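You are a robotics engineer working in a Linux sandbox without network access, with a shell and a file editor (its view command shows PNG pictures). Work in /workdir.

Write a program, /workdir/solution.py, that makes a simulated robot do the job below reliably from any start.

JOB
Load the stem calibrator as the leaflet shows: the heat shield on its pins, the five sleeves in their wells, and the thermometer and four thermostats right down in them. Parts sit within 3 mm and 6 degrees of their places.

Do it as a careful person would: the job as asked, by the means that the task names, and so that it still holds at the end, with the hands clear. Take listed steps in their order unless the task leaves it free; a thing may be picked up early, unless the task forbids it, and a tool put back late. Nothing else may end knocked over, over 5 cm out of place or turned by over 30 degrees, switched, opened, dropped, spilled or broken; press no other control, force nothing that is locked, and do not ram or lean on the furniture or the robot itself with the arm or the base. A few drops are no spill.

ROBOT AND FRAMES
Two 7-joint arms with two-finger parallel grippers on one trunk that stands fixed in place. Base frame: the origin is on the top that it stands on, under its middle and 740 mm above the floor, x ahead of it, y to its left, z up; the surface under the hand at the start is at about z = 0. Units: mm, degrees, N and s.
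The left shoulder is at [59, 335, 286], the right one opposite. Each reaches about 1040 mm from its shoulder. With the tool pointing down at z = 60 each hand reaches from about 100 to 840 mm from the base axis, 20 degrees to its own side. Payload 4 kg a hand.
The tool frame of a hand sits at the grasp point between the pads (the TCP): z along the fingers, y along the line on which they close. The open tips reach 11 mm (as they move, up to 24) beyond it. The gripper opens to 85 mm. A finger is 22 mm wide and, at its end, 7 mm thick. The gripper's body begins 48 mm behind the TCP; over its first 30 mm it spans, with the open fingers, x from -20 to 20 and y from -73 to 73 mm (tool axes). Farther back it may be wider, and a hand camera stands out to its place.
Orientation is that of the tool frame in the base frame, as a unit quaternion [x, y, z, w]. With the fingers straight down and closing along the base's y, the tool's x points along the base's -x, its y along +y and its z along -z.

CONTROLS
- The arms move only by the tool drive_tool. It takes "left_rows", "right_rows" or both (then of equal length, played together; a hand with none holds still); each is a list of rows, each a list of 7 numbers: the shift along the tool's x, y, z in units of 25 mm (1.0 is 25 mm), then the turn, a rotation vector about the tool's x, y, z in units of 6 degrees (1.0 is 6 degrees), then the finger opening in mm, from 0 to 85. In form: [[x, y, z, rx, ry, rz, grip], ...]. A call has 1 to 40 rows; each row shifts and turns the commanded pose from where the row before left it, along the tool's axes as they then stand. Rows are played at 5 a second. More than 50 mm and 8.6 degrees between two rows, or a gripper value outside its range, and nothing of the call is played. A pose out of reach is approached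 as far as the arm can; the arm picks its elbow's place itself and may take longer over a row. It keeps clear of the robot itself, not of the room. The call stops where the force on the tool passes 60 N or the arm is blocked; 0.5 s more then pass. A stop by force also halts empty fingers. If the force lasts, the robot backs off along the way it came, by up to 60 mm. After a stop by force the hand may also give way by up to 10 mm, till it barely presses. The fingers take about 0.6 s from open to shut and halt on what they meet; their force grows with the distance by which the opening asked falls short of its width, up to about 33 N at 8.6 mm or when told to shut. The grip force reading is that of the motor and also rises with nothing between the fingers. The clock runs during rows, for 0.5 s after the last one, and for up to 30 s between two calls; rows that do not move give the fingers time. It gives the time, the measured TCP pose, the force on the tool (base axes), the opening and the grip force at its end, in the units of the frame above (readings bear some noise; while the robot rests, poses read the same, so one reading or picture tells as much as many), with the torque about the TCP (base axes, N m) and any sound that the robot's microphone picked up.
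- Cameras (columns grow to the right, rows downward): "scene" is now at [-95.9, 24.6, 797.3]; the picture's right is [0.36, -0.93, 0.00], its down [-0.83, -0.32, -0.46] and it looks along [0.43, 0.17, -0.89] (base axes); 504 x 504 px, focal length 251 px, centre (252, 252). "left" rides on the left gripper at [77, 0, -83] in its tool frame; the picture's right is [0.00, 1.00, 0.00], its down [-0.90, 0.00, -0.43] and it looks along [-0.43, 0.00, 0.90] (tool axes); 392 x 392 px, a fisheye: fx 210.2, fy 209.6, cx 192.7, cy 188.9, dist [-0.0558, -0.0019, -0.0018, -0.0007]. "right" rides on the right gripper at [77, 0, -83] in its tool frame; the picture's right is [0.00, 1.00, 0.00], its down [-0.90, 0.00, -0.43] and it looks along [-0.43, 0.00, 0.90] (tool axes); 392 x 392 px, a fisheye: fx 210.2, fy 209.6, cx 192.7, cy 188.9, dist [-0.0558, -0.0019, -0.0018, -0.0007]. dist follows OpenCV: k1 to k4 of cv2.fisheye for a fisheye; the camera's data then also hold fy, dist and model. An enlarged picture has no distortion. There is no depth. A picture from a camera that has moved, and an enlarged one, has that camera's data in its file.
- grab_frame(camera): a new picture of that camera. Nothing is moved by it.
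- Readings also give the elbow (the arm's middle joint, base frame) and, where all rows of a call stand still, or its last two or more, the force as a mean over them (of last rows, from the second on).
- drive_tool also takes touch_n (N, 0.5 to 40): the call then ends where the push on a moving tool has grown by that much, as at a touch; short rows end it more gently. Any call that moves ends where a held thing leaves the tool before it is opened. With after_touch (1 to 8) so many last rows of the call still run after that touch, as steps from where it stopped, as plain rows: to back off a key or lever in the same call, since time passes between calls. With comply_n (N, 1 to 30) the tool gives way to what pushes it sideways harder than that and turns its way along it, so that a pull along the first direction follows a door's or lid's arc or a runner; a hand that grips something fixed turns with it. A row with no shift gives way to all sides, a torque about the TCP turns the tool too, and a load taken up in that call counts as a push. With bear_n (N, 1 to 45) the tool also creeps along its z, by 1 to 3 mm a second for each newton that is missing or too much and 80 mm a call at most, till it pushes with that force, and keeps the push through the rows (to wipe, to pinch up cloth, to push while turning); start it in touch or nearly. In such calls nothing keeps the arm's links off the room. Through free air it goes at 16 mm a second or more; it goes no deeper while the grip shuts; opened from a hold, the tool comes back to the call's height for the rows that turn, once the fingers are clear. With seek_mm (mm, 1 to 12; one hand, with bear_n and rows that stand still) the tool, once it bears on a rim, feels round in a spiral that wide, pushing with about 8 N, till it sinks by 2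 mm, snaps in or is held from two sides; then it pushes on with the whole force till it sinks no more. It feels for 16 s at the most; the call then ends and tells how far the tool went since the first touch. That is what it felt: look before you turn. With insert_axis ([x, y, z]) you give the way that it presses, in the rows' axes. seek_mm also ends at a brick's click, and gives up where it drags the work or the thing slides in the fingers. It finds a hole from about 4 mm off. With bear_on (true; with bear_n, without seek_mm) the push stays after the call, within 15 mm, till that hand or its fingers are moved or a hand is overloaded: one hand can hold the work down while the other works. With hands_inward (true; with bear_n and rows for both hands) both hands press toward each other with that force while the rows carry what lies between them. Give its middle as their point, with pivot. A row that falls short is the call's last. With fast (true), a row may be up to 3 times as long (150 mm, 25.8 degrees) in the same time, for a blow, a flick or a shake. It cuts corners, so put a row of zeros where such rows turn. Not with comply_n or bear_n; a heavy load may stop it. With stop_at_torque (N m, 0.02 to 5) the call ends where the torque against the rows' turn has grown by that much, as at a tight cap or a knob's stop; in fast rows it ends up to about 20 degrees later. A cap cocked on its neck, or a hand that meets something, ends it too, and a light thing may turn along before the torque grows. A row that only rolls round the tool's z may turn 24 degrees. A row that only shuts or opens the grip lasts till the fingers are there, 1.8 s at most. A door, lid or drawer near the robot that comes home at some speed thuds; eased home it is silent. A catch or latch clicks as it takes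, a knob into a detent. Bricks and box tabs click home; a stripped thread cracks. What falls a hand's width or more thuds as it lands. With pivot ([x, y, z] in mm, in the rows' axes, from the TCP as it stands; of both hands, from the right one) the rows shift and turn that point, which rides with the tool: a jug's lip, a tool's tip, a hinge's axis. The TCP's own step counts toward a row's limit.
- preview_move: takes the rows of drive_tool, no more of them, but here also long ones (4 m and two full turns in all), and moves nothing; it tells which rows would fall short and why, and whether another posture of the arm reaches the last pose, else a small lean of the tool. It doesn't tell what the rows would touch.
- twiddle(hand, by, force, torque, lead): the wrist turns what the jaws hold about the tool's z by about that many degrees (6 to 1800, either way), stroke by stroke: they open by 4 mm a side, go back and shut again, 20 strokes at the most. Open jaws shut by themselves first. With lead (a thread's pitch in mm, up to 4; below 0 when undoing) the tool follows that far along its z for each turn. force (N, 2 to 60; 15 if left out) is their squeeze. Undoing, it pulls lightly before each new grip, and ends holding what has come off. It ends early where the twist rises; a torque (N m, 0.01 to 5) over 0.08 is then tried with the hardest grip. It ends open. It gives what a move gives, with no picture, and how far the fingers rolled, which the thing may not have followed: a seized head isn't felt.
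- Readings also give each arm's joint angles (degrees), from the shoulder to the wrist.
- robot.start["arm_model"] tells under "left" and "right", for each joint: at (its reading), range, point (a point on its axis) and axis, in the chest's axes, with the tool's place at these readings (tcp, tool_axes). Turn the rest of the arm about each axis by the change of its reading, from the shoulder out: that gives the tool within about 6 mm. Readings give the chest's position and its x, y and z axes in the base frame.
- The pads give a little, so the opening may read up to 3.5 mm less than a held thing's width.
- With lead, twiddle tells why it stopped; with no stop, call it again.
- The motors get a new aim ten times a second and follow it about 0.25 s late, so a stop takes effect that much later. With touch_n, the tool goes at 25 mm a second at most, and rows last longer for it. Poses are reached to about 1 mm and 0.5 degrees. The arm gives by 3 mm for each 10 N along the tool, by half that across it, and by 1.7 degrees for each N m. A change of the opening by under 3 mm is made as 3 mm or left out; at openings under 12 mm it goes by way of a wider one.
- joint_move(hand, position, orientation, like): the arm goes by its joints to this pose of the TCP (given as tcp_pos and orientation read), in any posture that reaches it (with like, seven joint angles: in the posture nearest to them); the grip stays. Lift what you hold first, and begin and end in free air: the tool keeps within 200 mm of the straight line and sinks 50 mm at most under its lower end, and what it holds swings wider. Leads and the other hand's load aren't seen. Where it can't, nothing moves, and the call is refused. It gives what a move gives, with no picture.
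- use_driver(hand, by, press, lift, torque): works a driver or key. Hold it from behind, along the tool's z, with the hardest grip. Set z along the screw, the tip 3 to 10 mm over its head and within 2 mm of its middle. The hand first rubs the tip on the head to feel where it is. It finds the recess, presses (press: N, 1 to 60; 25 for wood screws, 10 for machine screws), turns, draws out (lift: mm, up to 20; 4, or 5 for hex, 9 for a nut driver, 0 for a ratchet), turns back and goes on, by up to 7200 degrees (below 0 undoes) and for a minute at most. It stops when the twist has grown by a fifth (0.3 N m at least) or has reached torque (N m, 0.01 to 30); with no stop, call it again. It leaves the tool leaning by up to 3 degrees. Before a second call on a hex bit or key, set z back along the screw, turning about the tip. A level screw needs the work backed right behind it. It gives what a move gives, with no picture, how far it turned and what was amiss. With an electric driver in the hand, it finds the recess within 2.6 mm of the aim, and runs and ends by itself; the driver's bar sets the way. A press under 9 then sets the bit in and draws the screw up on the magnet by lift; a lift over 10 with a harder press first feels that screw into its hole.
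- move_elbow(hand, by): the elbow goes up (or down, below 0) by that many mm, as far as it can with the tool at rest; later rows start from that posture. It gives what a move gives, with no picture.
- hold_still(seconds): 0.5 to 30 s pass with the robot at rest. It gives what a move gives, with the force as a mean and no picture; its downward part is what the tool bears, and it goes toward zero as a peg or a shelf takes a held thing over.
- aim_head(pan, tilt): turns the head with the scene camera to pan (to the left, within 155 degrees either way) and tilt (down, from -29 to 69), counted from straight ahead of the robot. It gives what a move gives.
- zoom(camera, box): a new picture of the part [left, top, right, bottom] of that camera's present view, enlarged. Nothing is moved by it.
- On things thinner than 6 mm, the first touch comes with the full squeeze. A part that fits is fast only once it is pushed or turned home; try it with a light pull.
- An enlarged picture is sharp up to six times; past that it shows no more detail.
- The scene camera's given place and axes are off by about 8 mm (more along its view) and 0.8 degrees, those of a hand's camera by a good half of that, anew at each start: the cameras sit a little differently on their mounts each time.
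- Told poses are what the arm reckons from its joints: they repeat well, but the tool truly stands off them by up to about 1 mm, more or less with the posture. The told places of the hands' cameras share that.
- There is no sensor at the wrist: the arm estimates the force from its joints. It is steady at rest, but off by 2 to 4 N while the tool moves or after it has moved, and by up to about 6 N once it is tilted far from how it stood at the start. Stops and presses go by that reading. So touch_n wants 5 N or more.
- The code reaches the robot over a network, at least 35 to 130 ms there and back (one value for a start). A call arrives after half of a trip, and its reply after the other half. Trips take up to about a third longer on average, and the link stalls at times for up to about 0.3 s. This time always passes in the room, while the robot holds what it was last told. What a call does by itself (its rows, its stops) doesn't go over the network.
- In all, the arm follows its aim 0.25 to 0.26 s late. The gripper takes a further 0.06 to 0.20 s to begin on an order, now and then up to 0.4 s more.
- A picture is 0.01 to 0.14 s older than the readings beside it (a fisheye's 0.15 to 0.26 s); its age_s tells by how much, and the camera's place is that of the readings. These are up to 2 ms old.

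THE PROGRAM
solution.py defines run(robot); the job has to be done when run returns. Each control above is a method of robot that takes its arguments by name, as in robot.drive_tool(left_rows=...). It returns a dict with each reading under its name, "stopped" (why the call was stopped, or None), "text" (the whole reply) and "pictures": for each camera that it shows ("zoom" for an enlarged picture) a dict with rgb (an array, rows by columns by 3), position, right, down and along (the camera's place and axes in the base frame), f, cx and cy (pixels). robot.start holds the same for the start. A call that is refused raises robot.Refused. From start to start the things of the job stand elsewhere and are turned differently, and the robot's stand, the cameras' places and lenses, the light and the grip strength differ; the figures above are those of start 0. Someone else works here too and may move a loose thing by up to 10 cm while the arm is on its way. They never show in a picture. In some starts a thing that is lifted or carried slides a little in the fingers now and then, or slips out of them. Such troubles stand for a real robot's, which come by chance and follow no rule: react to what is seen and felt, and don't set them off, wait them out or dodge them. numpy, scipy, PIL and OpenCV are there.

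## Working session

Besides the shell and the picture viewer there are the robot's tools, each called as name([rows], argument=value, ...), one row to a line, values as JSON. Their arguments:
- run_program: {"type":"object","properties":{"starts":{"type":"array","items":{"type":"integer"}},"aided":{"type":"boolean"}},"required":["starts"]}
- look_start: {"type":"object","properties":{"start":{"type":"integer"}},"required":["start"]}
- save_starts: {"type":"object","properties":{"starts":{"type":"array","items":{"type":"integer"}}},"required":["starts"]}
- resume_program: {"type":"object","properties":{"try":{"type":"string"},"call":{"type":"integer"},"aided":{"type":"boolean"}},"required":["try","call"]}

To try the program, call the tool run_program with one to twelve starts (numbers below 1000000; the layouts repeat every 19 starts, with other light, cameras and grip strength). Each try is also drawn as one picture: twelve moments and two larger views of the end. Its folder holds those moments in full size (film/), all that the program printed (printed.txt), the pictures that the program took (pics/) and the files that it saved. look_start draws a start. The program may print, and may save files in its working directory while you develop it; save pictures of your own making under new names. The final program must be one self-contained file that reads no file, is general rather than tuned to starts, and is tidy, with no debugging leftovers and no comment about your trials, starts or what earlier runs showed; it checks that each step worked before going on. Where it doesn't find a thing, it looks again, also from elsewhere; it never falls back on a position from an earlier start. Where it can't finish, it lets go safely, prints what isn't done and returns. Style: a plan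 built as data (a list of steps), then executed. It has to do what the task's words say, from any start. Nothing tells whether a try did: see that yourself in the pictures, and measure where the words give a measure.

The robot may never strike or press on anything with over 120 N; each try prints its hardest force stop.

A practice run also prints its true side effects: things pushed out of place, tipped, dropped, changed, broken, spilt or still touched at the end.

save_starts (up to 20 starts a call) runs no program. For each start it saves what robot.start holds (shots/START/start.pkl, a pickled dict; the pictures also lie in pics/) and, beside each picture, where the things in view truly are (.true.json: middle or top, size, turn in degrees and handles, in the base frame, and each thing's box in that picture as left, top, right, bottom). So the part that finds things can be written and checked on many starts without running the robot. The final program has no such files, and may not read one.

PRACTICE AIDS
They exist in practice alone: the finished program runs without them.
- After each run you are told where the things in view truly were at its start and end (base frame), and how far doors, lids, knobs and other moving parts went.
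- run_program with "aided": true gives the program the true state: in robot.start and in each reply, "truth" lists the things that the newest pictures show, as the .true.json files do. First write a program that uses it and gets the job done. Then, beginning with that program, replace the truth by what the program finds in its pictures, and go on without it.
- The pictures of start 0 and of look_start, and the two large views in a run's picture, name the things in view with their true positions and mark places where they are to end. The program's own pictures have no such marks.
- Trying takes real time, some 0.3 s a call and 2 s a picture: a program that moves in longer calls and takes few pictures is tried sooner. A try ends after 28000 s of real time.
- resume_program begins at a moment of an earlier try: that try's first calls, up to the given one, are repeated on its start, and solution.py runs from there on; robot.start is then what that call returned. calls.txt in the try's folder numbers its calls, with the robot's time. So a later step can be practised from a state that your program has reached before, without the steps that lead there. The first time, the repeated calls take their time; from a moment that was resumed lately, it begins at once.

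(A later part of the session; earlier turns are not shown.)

View /workdir/tmp/a.png

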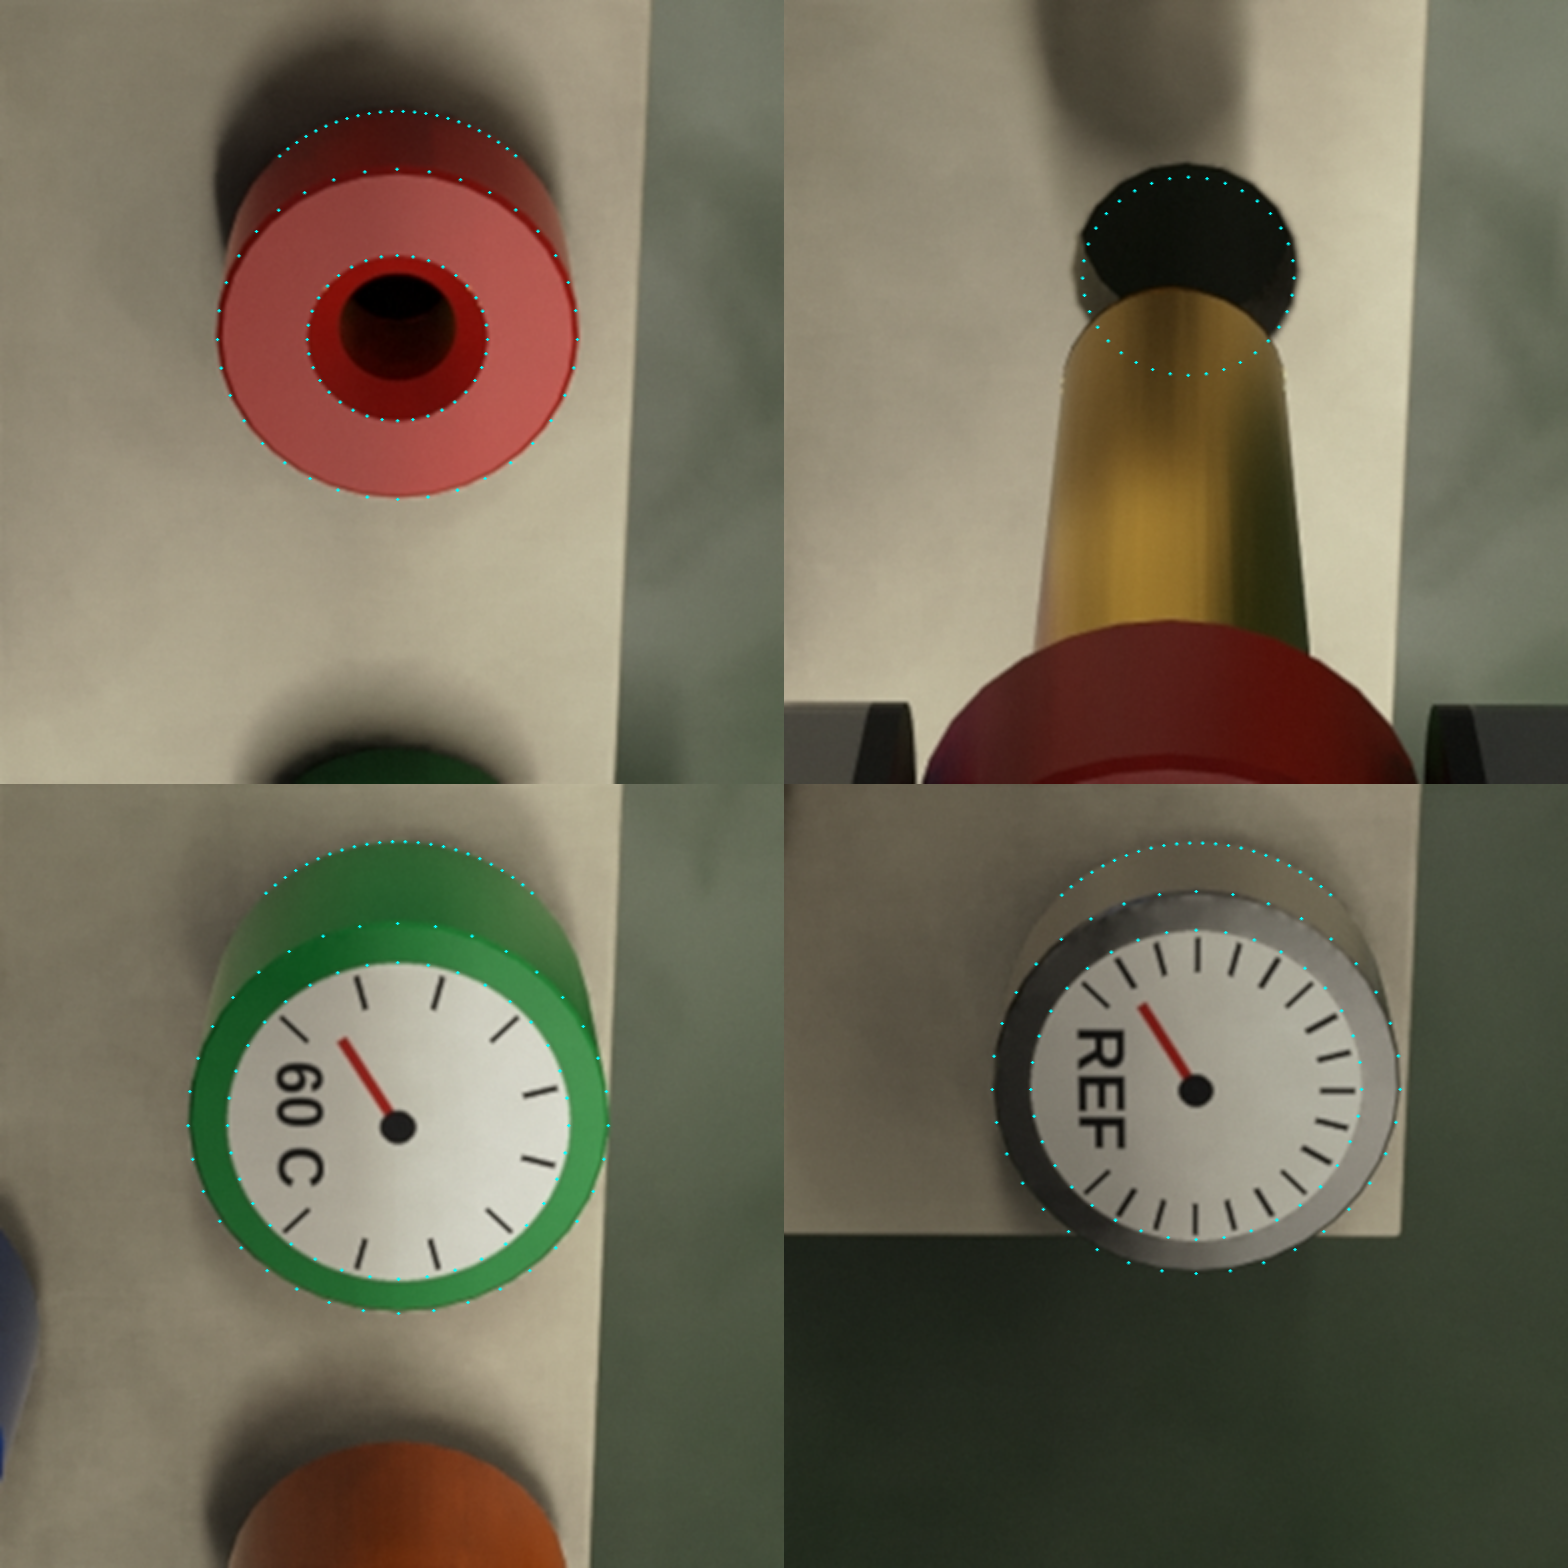

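View /workdir/tmp/b.png

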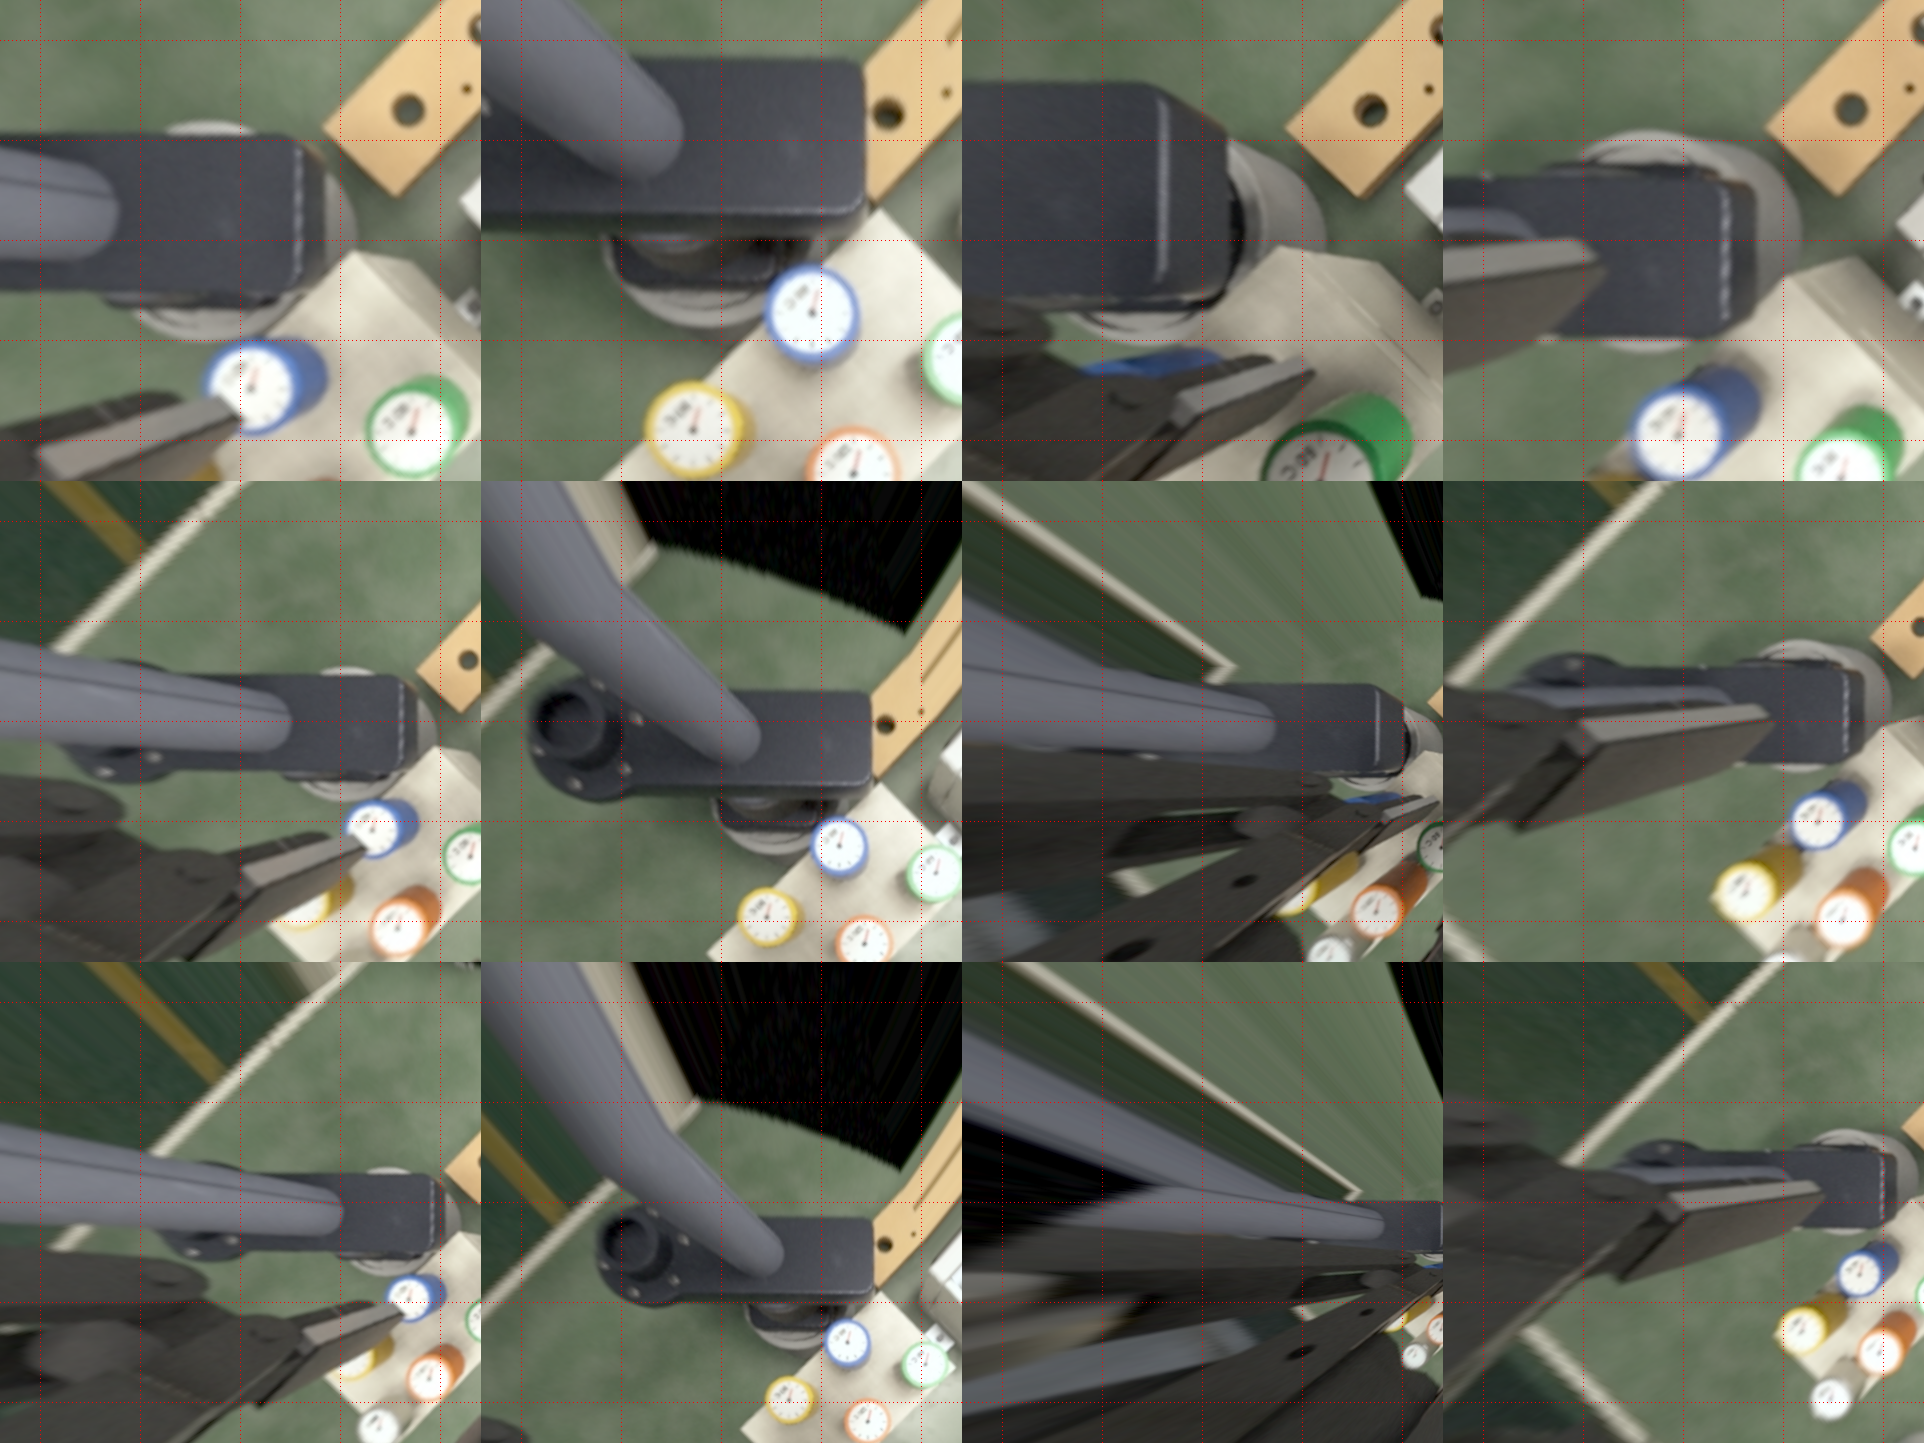

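```bash
cd /workdir && ls . src dev tmp runs && cat src/a_imports.py src/b_geom.py src/c_view.py
```

```text
.:
dev
pics
runs
shots
solution.py
src
start0
tmp

dev:
ba1.py
e1.py
e2.py
e3.py
e4.py
e5.py
lib0.py
lib0b.py
m1.py
t1.py
t2.py
vis0.py

runs:
002_start1
003_start0
004_start1
004_start1007
004_start11
004_start13
004_start14
004_start18
004_start19
004_start2
004_start20
004_start3
004_start4
004_start55555
005_start1
006_start1
007_start1
008_start1
009_start1

src:
a_imports.py
b_geom.py
c_view.py

tmp:
a.png
b.png
m0.png
m1.png
m2.png
m3.png
mont.py
mount9.npy
mountL1.npy
import cv2
import numpy as np
from scipy.ndimage import gaussian_filter1d
from scipy.optimize import linear_sum_assignment
from scipy.spatial.transform import Rotation

# ---------------------------------------------------------------- geometry

UP = np.array([0.0, 0.0, 1.0])


def unit(v):
    return v / np.maximum(np.linalg.norm(v, axis=-1, keepdims=True), 1e-12)


def turn(degrees):
    """Rotation matrix of a rotation vector that is given in degrees."""
    return Rotation.from_rotvec(np.radians(degrees)).as_matrix()


def angle_between(a, b):
    return np.degrees(np.arccos(np.clip(unit(a) @ unit(b), -1, 1)))


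def level(v):
    return unit(np.array([v[0], v[1], 0.0]))


def at_height(p, z):
    return np.array([p[0], p[1], z], float)


def axes(x, z):
    """Right-handed axes with exactly this z and about this x."""
    z = unit(z)
    y = unit(np.cross(z, x))
    return np.column_stack([np.cross(y, z), y, z])


class Pose:
    """A place p and axes R."""

    def __init__(self, p, R):
        self.p, self.R = np.array(p, float), np.array(R, float)

    def __matmul__(self, other):
        return Pose(self.point(other.p), self.R @ other.R)

    def point(self, local):
        return self.p + np.asarray(local, float) @ self.R.T

    def local(self, point):
        return (np.asarray(point, float) - self.p) @ self.R

    def inverse(self):
        return Pose(-self.p @ self.R, self.R.T)

    def shifted(self, by):
        return Pose(self.p + by, self.R)

    def at_height(self, z):
        return Pose(at_height(self.p, z), self.R)

    def nudged(self, x):
        """Shifted by x[:3] (mm) and turned by x[3:6] (degrees), in its own axes."""
        return self @ Pose(x[:3], turn(x[3:6]))

    def turn_to(self, other):
        return np.degrees(Rotation.from_matrix(self.R.T @ other.R).as_rotvec())


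def circle(centre, radius, count=36, start=0.0, stop=360.0):
    """Points and tangents of a circle (or arc) that lies across the z axis."""
    a = np.radians(start + (stop - start) * (np.arange(count) + 0.5) / count)
    out = np.column_stack([np.cos(a), np.sin(a), 0 * a])
    return np.asarray(centre, float) + radius * out, np.cross(UP, out)


def segment(a, b, count):
    """Points and tangents of a straight edge."""
    a, b = np.array(a, float), np.array(b, float)
    t = (np.arange(count)[:, None] + 0.5) / count
    return a + t * (b - a), np.tile(unit(b - a), (count, 1))


def join(curves):
    return tuple(np.vstack(column) for column in zip(*curves))


# ---------------------------------------------------------------- pictures

class View:
    """A picture with its camera; mount corrects the camera's told pose."""

    def __init__(self, picture, mount):
        self.rgb = np.asarray(picture["rgb"], np.float32)
        self.told = Pose(picture["position"], np.column_stack(
            [picture["right"], picture["down"], picture["along"]]))
        self.pose = self.told.nudged(mount)
        self.focal = np.array([picture["f"], picture.get("fy", picture["f"])])
        self.centre = np.array([picture["cx"], picture["cy"]]) - 0.5
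        self.dist = picture["dist"] if picture.get("model") == "fisheye" else None

    def pixels(self, local):
        """Where points, given in the camera's axes, lie in the picture."""
        x, depth = local[..., :2], local[..., 2:]
        if self.dist is None:
            return x / np.maximum(depth, 1e-3) * self.focal + self.centre
        r = np.linalg.norm(x, axis=-1, keepdims=True) + 1e-9
        t = np.minimum(np.arctan2(r, depth), 1.45)
        t = t * (1 + sum(k * t ** (2 * i + 2) for i, k in enumerate(self.dist)))
        return x / r * t * self.focal + self.centre

    def inside(self, local):
        uv = self.pixels(local)
        return (uv.min(-1) > 1) & (uv.max(-1) < len(self.rgb) - 2)

    def sample(self, local):
        uv = self.pixels(local).astype(np.float32)
        return cv2.remap(self.rgb, uv[..., 0], uv[..., 1], cv2.INTER_LINEAR,
                         borderMode=cv2.BORDER_REPLICATE)

    def colours(self, points):
        return self.sample(self.pose.local(points)[None])[0]

    def pixel_size(self, local):
        return np.median(np.linalg.norm(local, axis=-1)) / self.focal[0]

    def box(self, points):
        """The square of this picture that holds the points, for a zoom."""
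        size = len(self.rgb)
        uv = np.clip(self.pixels(self.pose.local(points)), 0, size)
        low, high = uv.min(0), uv.max(0)
        side = int(np.clip((high - low).max(), size / 6 + 1, 0.75 * size))
        corner = np.clip((low + high - side) / 2, 0, size - side).astype(int)
        return [int(v) for v in (*corner, *(corner + side))]


class Map:
    """A view redrawn as seen from straight above, true to scale at one height."""

    def __init__(self, view, centre, half, step):
        ticks = np.arange(-half, half + step / 2, step)
        x, y = np.meshgrid(ticks, ticks)
        self.points = np.dstack([x, y, 0 * x]) + centre
        local = view.pose.local(self.points)
        self.step, self.origin = step, self.points[0, 0]
        self.rgb, self.seen = view.sample(local), view.inside(local)

    def ring(self, inner, outer):
        """Kernel that averages over a ring, with the bearing of each of its cells."""
        n = int(np.ceil(outer / self.step)) + 1
        y, x = np.mgrid[-n:n + 1, -n:n + 1] * self.step
        r = np.hypot(x, y)
        cover = np.clip(np.minimum(r - inner, outer - r) / self.step + 0.5, 0, 1)
        return (cover / cover.sum()).astype(np.float32), np.arctan2(y, x).astype(np.float32)

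    def ring_mean(self, image, inner, outer):
        return cv2.filter2D(image, -1, self.ring(inner, outer)[0])

    def roundness(self, radius):
        """For each cell, how well the edges round it follow a circle of this radius (0 to 1)."""
        image = cv2.GaussianBlur(np.log(self.rgb + 12), (0, 0), 0.8)
        gy, gx = np.gradient(image, self.step, axis=(0, 1))
        a, b = (gx * gx - gy * gy).sum(-1), (2 * gx * gy).sum(-1)
        scale = np.hypot(a, b) + 0.04 ** 2
        ring, bearing = self.ring(radius - 0.8, radius + 0.8)
        return (cv2.filter2D(a / scale, -1, ring * np.cos(2 * bearing))
                + cv2.filter2D(b / scale, -1, ring * np.sin(2 * bearing))) * self.seen

    def peaks(self, score, apart, count):
        """The highest peaks of a score as (point, height), best first."""
        n = 2 * int(apart / self.step) + 1
        rows, columns = np.nonzero((score >= cv2.dilate(score, np.ones((n, n), np.uint8))) & (score > 0))
        order = np.argsort(-score[rows, columns])[:count]
        return [(self.points[rows[i], columns[i]], float(score[rows[i], columns[i]])) for i in order]

    def values(self, image, points):
        cells = np.rint((points - self.origin)[..., :2] / self.step).astype(int)
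        cells = np.clip(cells, 0, len(image) - 1)
        return image[cells[..., 1], cells[..., 0]]


def light(rgb):
    return (rgb / 255) ** 2.2


def edge_slopes(view, points, tangents, reach):
    """Colour profiles across a curve: offsets, directions, colours and their slopes."""
    step = 0.5 * view.pixel_size(points)
    count = int(reach / step) + 6
    offsets = np.arange(-count, count + 1) * step
    across = unit(np.cross(points, tangents))
    line = points[:, None] + across[:, None] * offsets[None, :, None]
    return offsets, across, view.sample(line), view.inside(line).all(1)


def find_edges(view, points, tangents, reach, feature):
    """Offsets (mm) to the best edge across each point of a curve, and a weight for each.

    With a feature, the edge is where it falls towards the outside of the curve;
    without one, any change of colour counts.
    """
    offsets, across, colours, seen = edge_slopes(view, points, tangents, reach)

    def slope(values):
        if feature is None:
            return np.linalg.norm(gaussian_filter1d(values, 2, axis=1, order=1), axis=-1)
        return -gaussian_filter1d(feature(values), 2, axis=1, order=1)

    rough, fine = slope(np.log(colours + 20)), slope(light(colours))
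    best = (rough * np.exp(-0.5 * (offsets / reach) ** 2) * (np.abs(offsets) <= reach)).argmax(1)
    close = np.abs(np.arange(len(offsets)) - best[:, None]) <= 5
    share = np.maximum(fine, 0) ** 2 * close + 1e-15 * close
    strength = np.maximum(rough[np.arange(len(best)), best], 0)
    weight = seen * strength ** 2 / (strength ** 2 + 0.012 ** 2)
    return (share @ offsets) / share.sum(1), across, weight


def fit_edges(views, model, spread, reaches, feature=None):
    """Fit the parameters x of a model to the edges in the views.

    model(x, view) gives points and tangents in the camera's axes; x starts at zero
    and is expected within spread. Returns x, and for each view how far each point
    lies off its edge (mm; infinite where none is seen).
    """
    spread = np.asarray(spread, float)
    x = np.zeros(len(spread))
    for reach in reaches:
        planes, weights = [], []
        for view in views:
            points, tangents = model(x, view)
            offset, across, weight = find_edges(view, points, tangents, reach, feature)
            planes.append(unit(np.cross(points + across * offset[:, None], tangents)))
            weights.append(weight)
        planes, weights = np.vstack(planes), np.concatenate(weights)

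        def misses(x):
            return (np.vstack([model(x, view)[0] for view in views]) * planes).sum(1)

        miss = misses(x)
        slopes = np.column_stack([(misses(x + 1e-3 * e) - miss) / 1e-3 for e in np.eye(len(x))])
        change = np.zeros(len(x))
        for scale in np.geomspace(reach, max(reach / 8, 0.15), 8):
            w = weights / (1 + ((miss + slopes @ change) / scale) ** 2) ** 2 / 0.5 ** 2
            change = -np.linalg.solve(slopes.T * w @ slopes + np.diag(spread ** -2),
                                      slopes.T @ (w * miss) + x * spread ** -2)
        x = x + change
    return x, np.where(weights > 0.4, np.abs(misses(x)), np.inf).reshape(len(views), -1)


def seen_from(camera, pose, curve):
    """A curve that is fixed to a pose, in the axes of a camera."""
    relative = camera.inverse() @ pose
    return relative.point(curve[0]), curve[1] @ relative.R.T
```

```bash
cd /workdir && cat dev/lib0.py dev/lib0b.py dev/t1.py dev/t2.py; cat dev/e5.py
```

```text
import numpy as np, pickle
from scipy.spatial.transform import Rotation as Rot
def down(yaw, rx=0, ry=0):
    return Rot.from_euler('z',yaw,degrees=True).as_matrix()@np.diag([-1.,1,-1])@Rot.from_rotvec(np.radians([rx,ry,0])).as_matrix()
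class Bot:
    def __init__(s,robot):
        s.r=robot; s.last=robot.start; s.grip={'left':85,'right':85}; s.log=[]
    def pose(s,h):
        return np.array(s.last[h+'_tcp_pos'],float),Rot.from_quat(s.last[h+'_orientation']).as_matrix()
    def rows(s,h,p,R,g,step=40,turn=8):
        p0,R0=s.pose(h); rv=Rot.from_matrix(R0.T@R).as_rotvec()
        n=int(max(1,np.ceil(np.linalg.norm(p-p0)/step),np.ceil(np.degrees(np.linalg.norm(rv))/turn)))
        out=[]
        for i in range(n):
            Ri=R0@Rot.from_rotvec(rv*i/n).as_matrix()
            out.append([float(x) for x in [*(Ri.T@(p-p0)/n/25),*(np.degrees(rv)/n/6),g]])
        return out
    def go(s,h,p,R,g=None,step=40,turn=8,hold=1,**kw):
        if g is not None: s.grip[h]=g
        rows=s.rows(h,np.array(p,float),R,s.grip[h],step,turn)+[[0]*6+[s.grip[h]]]*hold
        s.last=s.r.drive_tool(**{h+'_rows':rows},**kw)
        q,Q=s.pose(h)
        print(h,'go',np.round(p,1),'err',np.round(q-p,2),np.round(np.degrees(Rot.from_matrix(Q@R.T).as_rotvec()),2),s.last['stopped'],s.last[h+'_joint angles'],'elbow',s.last[h+'_elbow'],'F',s.last[h+'_wrist_force'],'w',s.last[h+'_gripper_width'],s.last[h+'_grasp_force'],'t',s.last['time'])
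        return s.last
    def preview(s,h,p,R):
        r=s.r.preview_move(**{h+'_rows':s.rows(h,np.array(p,float),R,s.grip[h])})
        print('preview',h,p,r['text'])
    def pic(s,cam,box=None,tag=''):
        r=s.r.grab_frame(camera=cam) if box is None else s.r.zoom(camera=cam,box=box)
        p=r['pictures'][cam if box is None else 'zoom']
        s.log.append(dict(tag=tag,cam=cam,box=box,pic=p,last={k:v for k,v in s.last.items() if k not in('pictures',)}))
        return p
    def save(s):
        pickle.dump(s.log,open('log.pkl','wb'))
def truth(r):
    t=r['truth']; t=t['things'] if isinstance(t,dict) else t
    return {x['name']:x for x in t}
def proj(c,P):
    d=np.asarray(P,float)-c['position']; x,y,z=d@c['right'],d@c['down'],d@c['along']
    if c.get('model')=='fisheye':
        r=np.hypot(x,y)+1e-9; t=np.arctan2(r,z); k=c['dist']; td=t*(1+k[0]*t**2+k[1]*t**4+k[2]*t**6+k[3]*t**8)
        return np.stack([c['cx']+c['f']*td*x/r,c['cy']+c['fy']*td*y/r],-1)
    return np.stack([c['cx']+c['f']*x/z,c['cy']+c['f']*y/z],-1)
def boxat(c,P,rad):
    P=np.array(P,float); u=proj(c,P); h=max(33,rad*c['f']/np.linalg.norm(P-c['position']))
    n=c['rgb'].shape[0]; u=np.clip(u,h,n-h)
    return [int(u[0]-h),int(u[1]-h),int(u[0]-h)+int(2*h),int(u[1]-h)+int(2*h)]
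class Bot2(Bot):
    def __init__(s,robot):
        super().__init__(robot); s.cmd={h:Bot.pose(s,h) for h in('left','right')}
    def rows(s,h,p,R,g,step=40,turn=8):
        p0,R0=s.cmd[h]; rv=Rot.from_matrix(R0.T@R).as_rotvec()
        n=int(max(1,np.ceil(np.linalg.norm(p-p0)/step),np.ceil(np.degrees(np.linalg.norm(rv))/turn)))
        return [[float(x) for x in [*((R0@Rot.from_rotvec(rv*i/n).as_matrix()).T@(p-p0)/n/25),*(np.degrees(rv)/n/6),g]] for i in range(n)]
    def go(s,h,p,R,**kw):
        r=super().go(h,p,R,**kw)
        s.cmd[h]=(np.array(p,float),R) if not r['stopped'] else s.pose(h)
        if r['stopped']: print(r['text'][:400])
        return r
    def jm(s,h,p,R,**kw):
        s.last=s.r.joint_move(hand=h,position=[float(x) for x in p],orientation=[float(x) for x in Rot.from_matrix(R).as_quat()],**kw); s.cmd[h]=s.pose(h); print('jm',s.last[h+'_tcp_pos'],s.last[h+'_joint angles'])
import pickle,time
exec(open('src/a_imports.py').read()+open('src/b_geom.py').read()+open('src/c_view.py').read())
np.set_printoptions(suppress=True,precision=3,linewidth=200)
L=pickle.load(open('runs/009_start1/log.pkl','rb'))
def dark(c): return -c.mean(-1)
for tag in('cal','calz'):
    V=[View(e['pic'],np.zeros(6)) for e in L if e['tag']==tag]
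    cal=Pose([262.3,92.5,72],turn([0,0,45]))
    def model(x,v):
        return seen_from(v.told.nudged(x[:6]),cal.nudged(x[6:12]),join([circle([u,0,0],8.5+x[12]) for u in range(-112,113,56)]))
    t=time.time()
    x,miss=fit_edges(V,model,[5,5,5,.5,.5,.5,10,10,.1,.01,.01,2,.5],(7,4,2,1.2,1.2),dark)
    print(tag,x,cal.nudged(x[6:12]).p,np.median(miss[np.isfinite(miss)]),(miss<0.5).mean(1),time.time()-t)
m=x[:6]
V=[View(e['pic'],m) for e in L if e['tag']=='sh']
sh=Pose([158,147,18],turn([0,0,47]))
def warm(c): return c[...,0]-0.5*c[...,2]
def rev(c): return c[0],-c[1]
def model(x,v):
    l,w=148+x[8],25+x[9]
    cs=[rev(circle([u,0,0],9.2+x[6])) for u in range(-112,113,56)]+[rev(circle([138+x[10],-14+x[11],0],3.2+x[7],16)),rev(circle([-84+x[12],-14+x[13],0],3.2+x[7],16))]
    cs+=[segment([-l,-w,0],[l,-w,0],50),segment([l,-w,0],[l,w,0],12),segment([l,w,0],[-l,w,0],50),segment([-l,w,0],[-l,-w,0],12)]
    return seen_from(v.pose,sh.nudged(x),join(cs))
x,miss=fit_edges(V,model,[5,5,5,10,5,5]+[1]*8,(4,2,1.2,1.2),warm); print(x,np.median(miss[np.isfinite(miss)]),(miss<0.5).mean(1))
import pickle,time
exec(open('src/a_imports.py').read()+open('src/b_geom.py').read()+open('src/c_view.py').read())
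np.set_printoptions(suppress=True,precision=3,linewidth=200)
L=pickle.load(open('runs/006_start1/log.pkl','rb'))
def dark(c): return -c.mean(-1)
V=[View(e['pic'],np.zeros(6)) for e in L if e['box'] is None][:7]
cal=Pose([262.3,92.5,72],turn([0,0,45]))
def model(x,v):
    return seen_from(v.told.nudged(x[:6]),cal.nudged(x[6:12]),join([circle([u,0,0],8.5+x[12]) for u in range(-112,113,56)]))
x,miss=fit_edges(V,model,[5,5,5,.5,.5,.5,10,10,.1,.01,.01,2,.5],(9,7,4,2,1.2,1.2),dark)
print(x,cal.nudged(x[6:12]).p,np.median(miss[np.isfinite(miss)]),(miss<0.5).mean(1))
m=x[:6]; np.save('tmp/mountL1.npy',m)
L=pickle.load(open('runs/008_start1/log.pkl','rb'))
def draw(v,curves,k=2):
    im=cv2.resize(v.rgb.astype(np.uint8),None,fx=k,fy=k,interpolation=cv2.INTER_CUBIC)
    for P in curves:
        for u in v.pixels(v.pose.local(P)): cv2.circle(im,tuple(int(a) for a in ((u+.5)*k-.5)*16),16,(0,255,255),-1,cv2.LINE_AA,4)
    return im
Z=[e for e in L if e['cam']=='left' and e['box'] is not None]
for i,e in enumerate(Z): print(i,e['tag'],e['box'],e['last']['left_tcp_pos'])
ims=[]
for i,c,R,rs,hs in((0,[466,284,77],13,(6,4),(12,)),(3,[110,-73,104],16,(13,1.3),(20,)),(6,[30,-152,96],16,(13.5,1.3),(12,))):
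    v=View(Z[i]['pic'],m); P=Pose(c,np.eye(3))
    def model(x,v): return seen_from(v.pose,P.shifted([x[0],x[1],0]),join([circle([0,0,0],R+x[2]),circle([0,0,0],rs[0]+x[3]),circle([0,0,-hs[0]+x[4]],R+x[2],24,0,90)]))
    x,miss=fit_edges([v],model,[3,3,.5,.5,2],(2,1,.6,.6)); print(x,(miss<.3).mean())
    ims.append(draw(v,[v.pose.point(model(x,v)[0])]))
    if i==0: 
        v=View(Z[2]['pic'],m); ims.append(draw(v,[circle(np.array(c)+[x[0],x[1],-12],8.5)[0]]))
cv2.imwrite('tmp/a.png',np.vstack([np.hstack(ims[:2]),np.hstack(ims[2:])])[...,::-1])
L5=pickle.load(open('runs/005_start1/log.pkl','rb'))
Vs=[View(e['pic'],m) for e in L if e['cam']=='left' and e['box'] is None]
Vs=[Vs[3],Vs[6],Vs[4]]+[View(L5[7]['pic'],m)]
rows=[]
for z in (20,120,150):
    row=[]
    for v in Vs:
        M=Map(v,np.array([0,0,z]),120,0.5); im=(255*(M.rgb/255)**0.6).astype(np.uint8)
        for t in range(40,480,100): im[t,::4]=(255,0,0); im[::4,t]=(255,0,0)
        row.append(im[::-1])
    rows.append(np.hstack(row))
cv2.imwrite('tmp/b.png',np.vstack(rows)[...,::-1])
def run(robot):
    b=Bot2(robot)
    T=truth(robot.start)
    b.go('left',[400,480,330],down(0))
    b.go('right',[330,0,380],down(0))
    b.go('right',[250,100,300],down(-90))
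    C=np.array([262.3,92.5,72]); a=np.array([1,1,0])/2**.5; n=np.array([-1,1,0])/2**.5
    for yaw,off,h in [(-135,(20,0),100),(-135,(-20,0),130),(-90,(20,0),100),(-45,(20,0),100),(-180,(20,0),100),(-135,(20,40),100),(-135,(20,-40),100)]:
        R=down(yaw); b.go('right',C-R@[off[0],off[1],h],R,hold=2)
        c=b.pic('right',tag='cal'); b.pic('right',[83,70,303,290],tag='calz')
    R=down(-135)
    for u in (140,-84):
        for s in (-30,30):
            P=C+a*u-n*14
            b.go('right',P-R@[60,s,50],R,hold=2); c=b.pic('right',tag='pinf'); b.pic('right',boxat(c,P,40),tag='pin')
    S=np.array(T['heat shield']['centre'])+[0,0,4]; R=down(-133)
    for u in (-90,0,90):
        P=S+R[:,0]*u
        b.go('right',P-R@[50,0,110],R,hold=2); c=b.pic('right',tag='shf'); b.pic('right',boxat(c,P,70),tag='sh')
    b.go('right',[120,220,120],R)
    for w in (0,26,32,50,60,70,85):
        b.go('right',[60,190,45],R,g=w,hold=4); b.go('right',[60,190,0],R,touch_n=6,step=2); b.pic('right',[100,140,290,330],tag='touch')
    b.go('right',[120,220,120],R)
    b.save()
```

View /workdir/start0/pics/000_scene.png

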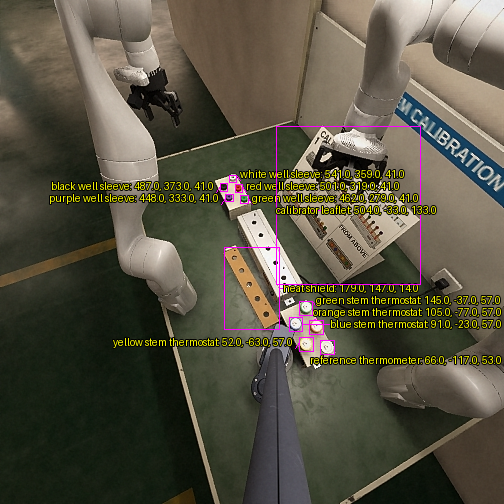

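```bash
cd /workdir && ls runs/004_start1 runs/004_start1/pics runs/004_start2/pics; cat runs/004_start1/calls.txt; cat shots/1/pics/000_scene.true.json | head -150; cat tmp/mont.py
```

```text
runs/004_start1:
calls.txt
film
film.png
pics
printed.txt
solution.py

runs/004_start1/pics:
000_left.json
000_left.png
000_right.json
000_right.png
000_scene.json
000_scene.png
002_zoom.json
002_zoom.png
003_zoom.json
003_zoom.png

runs/004_start2/pics:
000_left.json
000_left.png
000_right.json
000_right.png
000_scene.json
000_scene.png
002_zoom.json
002_zoom.png
003_zoom.json
003_zoom.png
1 2.7 s drive_tool
2 2.7 s zoom
3 2.8 s zoom
{"time_s": 0.0, "things": [{"name": "heat shield", "centre": [158.0, 147.0, 14.0], "size": [296.0, 50.0, 8.0], "yaw": -133.0, "tilt": 0, "foot_top_z": [10.0, 18.0], "box": [209, 238, 258, 302]}, {"name": "green well sleeve", "centre": [426.0, 244.0, 41.0], "size": [26.0, 26.0, 72.0], "yaw": -135.0, "tilt": 0, "foot_top_z": [5.0, 77.0], "box": [222, 199, 228, 205]}, {"name": "white well sleeve", "centre": [506.0, 323.0, 41.0], "size": [26.0, 26.0, 72.0], "yaw": -135.0, "tilt": 0, "foot_top_z": [5.0, 77.0], "box": [210, 182, 216, 188]}, {"name": "red well sleeve", "centre": [466.0, 284.0, 41.0], "size": [26.0, 26.0, 72.0], "yaw": -135.0, "tilt": 0, "foot_top_z": [5.0, 77.0], "box": [216, 190, 222, 197]}, {"name": "black well sleeve", "centre": [452.0, 337.0, 41.0], "size": [26.0, 26.0, 72.0], "yaw": -135.0, "tilt": 0, "foot_top_z": [5.0, 77.0], "box": [203, 191, 209, 197]}, {"name": "purple well sleeve", "centre": [412.0, 298.0, 41.0], "size": [26.0, 26.0, 72.0], "yaw": -135.0, "tilt": 0, "foot_top_z": [5.0, 77.0], "box": [209, 199, 216, 206]}, {"name": "reference thermometer", "centre": [30.0, -152.0, 53.0], "size": [32.0, 32.0, 87.0], "yaw": -135.0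, "tilt": 0, "foot_top_z": [9.0, 96.0], "box": [304, 308, 314, 318]}, {"name": "orange stem thermostat", "centre": [70.0, -112.0, 57.0], "size": [32.0, 32.0, 95.0], "yaw": -135.0, "tilt": 0, "foot_top_z": [9.0, 104.0], "box": [293, 294, 304, 304]}, {"name": "yellow stem thermostat", "centre": [16.0, -98.0, 57.0], "size": [32.0, 32.0, 95.0], "yaw": -135.0, "tilt": 0, "foot_top_z": [9.0, 104.0], "box": [287, 309, 298, 319]}, {"name": "blue stem thermostat", "centre": [56.0, -59.0, 57.0], "size": [32.0, 32.0, 95.0], "yaw": -135.0, "tilt": 0, "foot_top_z": [9.0, 104.0], "box": [277, 294, 288, 305]}, {"name": "green stem thermostat", "centre": [110.0, -73.0, 57.0], "size": [32.0, 32.0, 95.0], "yaw": -135.0, "tilt": 0, "foot_top_z": [9.0, 104.0], "box": [284, 280, 294, 291]}, {"name": "calibrator leaflet", "centre": [423.0, -88.0, 133.0], "size": [420.0, 193.0, 265.0], "yaw": -118.0, "tilt": 0, "foot_top_z": [0.0, 265.0], "box": [249, 146, 380, 268]}]}import sys
from PIL import Image
out=sys.argv[1]; n=int(sys.argv[2]); fs=sys.argv[3:]
ims=[Image.open(f).convert('RGB') for f in fs]
w=max(i.width for i in ims);h=max(i.height for i in ims)
M=Image.new('RGB',(w*n,h*((len(ims)+n-1)//n)))
for j,im in enumerate(ims): M.paste(im,((j%n)*w,(j//n)*h))
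M.save(out); print(M.size)
```

```bash
cd /workdir && python tmp/mont.py tmp/a.png 3 runs/004_start{1,2,3,11,13,55555}/pics/003_zoom.png; python -c "
import pickle
s=pickle.load(open('shots/1/start.pkl','rb'))
print(s.keys()); print(s['text'][:3000])
for k,v in s['pictures'].items(): print(k,{a:(b if a!='rgb' else b.shape) for a,b in v.items()})
"
```

```text
(1512, 1008)
dict_keys(['stopped', 'text', 'time', 'left_tcp_pos', 'left_orientation', 'left_wrist_force', 'left_moment', 'left_gripper_width', 'left_grasp_force', 'left_joint angles', 'left_elbow', 'right_tcp_pos', 'right_orientation', 'right_wrist_force', 'right_moment', 'right_gripper_width', 'right_grasp_force', 'right_joint angles', 'right_elbow', 'chest position', 'chest axes', 'head pan, tilt', 'pictures', 'arm_model'])
time: 0.0
left_tcp_pos: [488.8, 409.8, 339.7]
left_orientation: [0.0, 1.0, -0.001, 0.001]
left_wrist_force: [0.0, 0.0, 0.0]
left_moment: [0.0, 0.0, 0.0]
left_gripper_width: 85.3
left_grasp_force: 0.0
left_joint angles: [12.3, 18.2, 32.8, 80.9, -9.9, 83.7, -159.6]
left_elbow: [192.9, 307.9, 684.1]
right_tcp_pos: [376.1, 4.3, 287.2]
right_orientation: [0.001, 1.0, -0.001, 0.0]
right_wrist_force: [0.0, 0.0, 0.0]
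right_moment: [0.0, 0.0, 0.0]
right_gripper_width: 85.3
right_grasp_force: 0.1
right_joint angles: [45.2, 21.9, -1.9, 82.8, 0.7, 75.4, 132.8]
right_elbow: [174.0, -223.0, 676.0]
chest position: [0.0, 0.1, 285.7]
chest axes: [[1.0, 0.0002, 0.0], [-0.0002, 1.0, 0.0], [0.0, 0.0, 1.0]]
head pan, tilt: [11.6, 65.6]
scene {'position': array([-97. ,  12.8, 793.6]), 'right': array([ 0.2004, -0.9797,  0.    ]), 'down': array([-0.8921, -0.1825, -0.4133]), 'along': array([ 0.4049,  0.0828, -0.9106]), 'f': 204.1, 'cx': 252.0, 'cy': 252.0, 'age_s': 0.035, 'rgb': (504, 504, 3)}
right {'position': array([298.4,   4.7, 369.5]), 'right': array([ 1.5e-03,  1.0e+00, -2.0e-04]), 'down': array([ 0.9025, -0.0013,  0.4308]), 'along': array([ 4.308e-01, -9.000e-04, -9.025e-01]), 'f': 210.2, 'cx': 192.7, 'cy': 188.9, 'fy': 209.6, 'dist': array([-0.0558, -0.0019, -0.0018, -0.0007]), 'model': 'fisheye', 'age_s': 0.203, 'rgb': (392, 392, 3)}
left {'position': array([412. , 410.6, 422.8]), 'right': array([ 5.e-04,  1.e+00, -4.e-04]), 'down': array([ 9.012e-01, -3.000e-04,  4.335e-01]), 'along': array([ 4.335e-01, -6.000e-04, -9.012e-01]), 'f': 210.2, 'cx': 192.7, 'cy': 188.9, 'fy': 209.6, 'dist': array([-0.0558, -0.0019, -0.0018, -0.0007]), 'model': 'fisheye', 'age_s': 0.243, 'rgb': (392, 392, 3)}
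```

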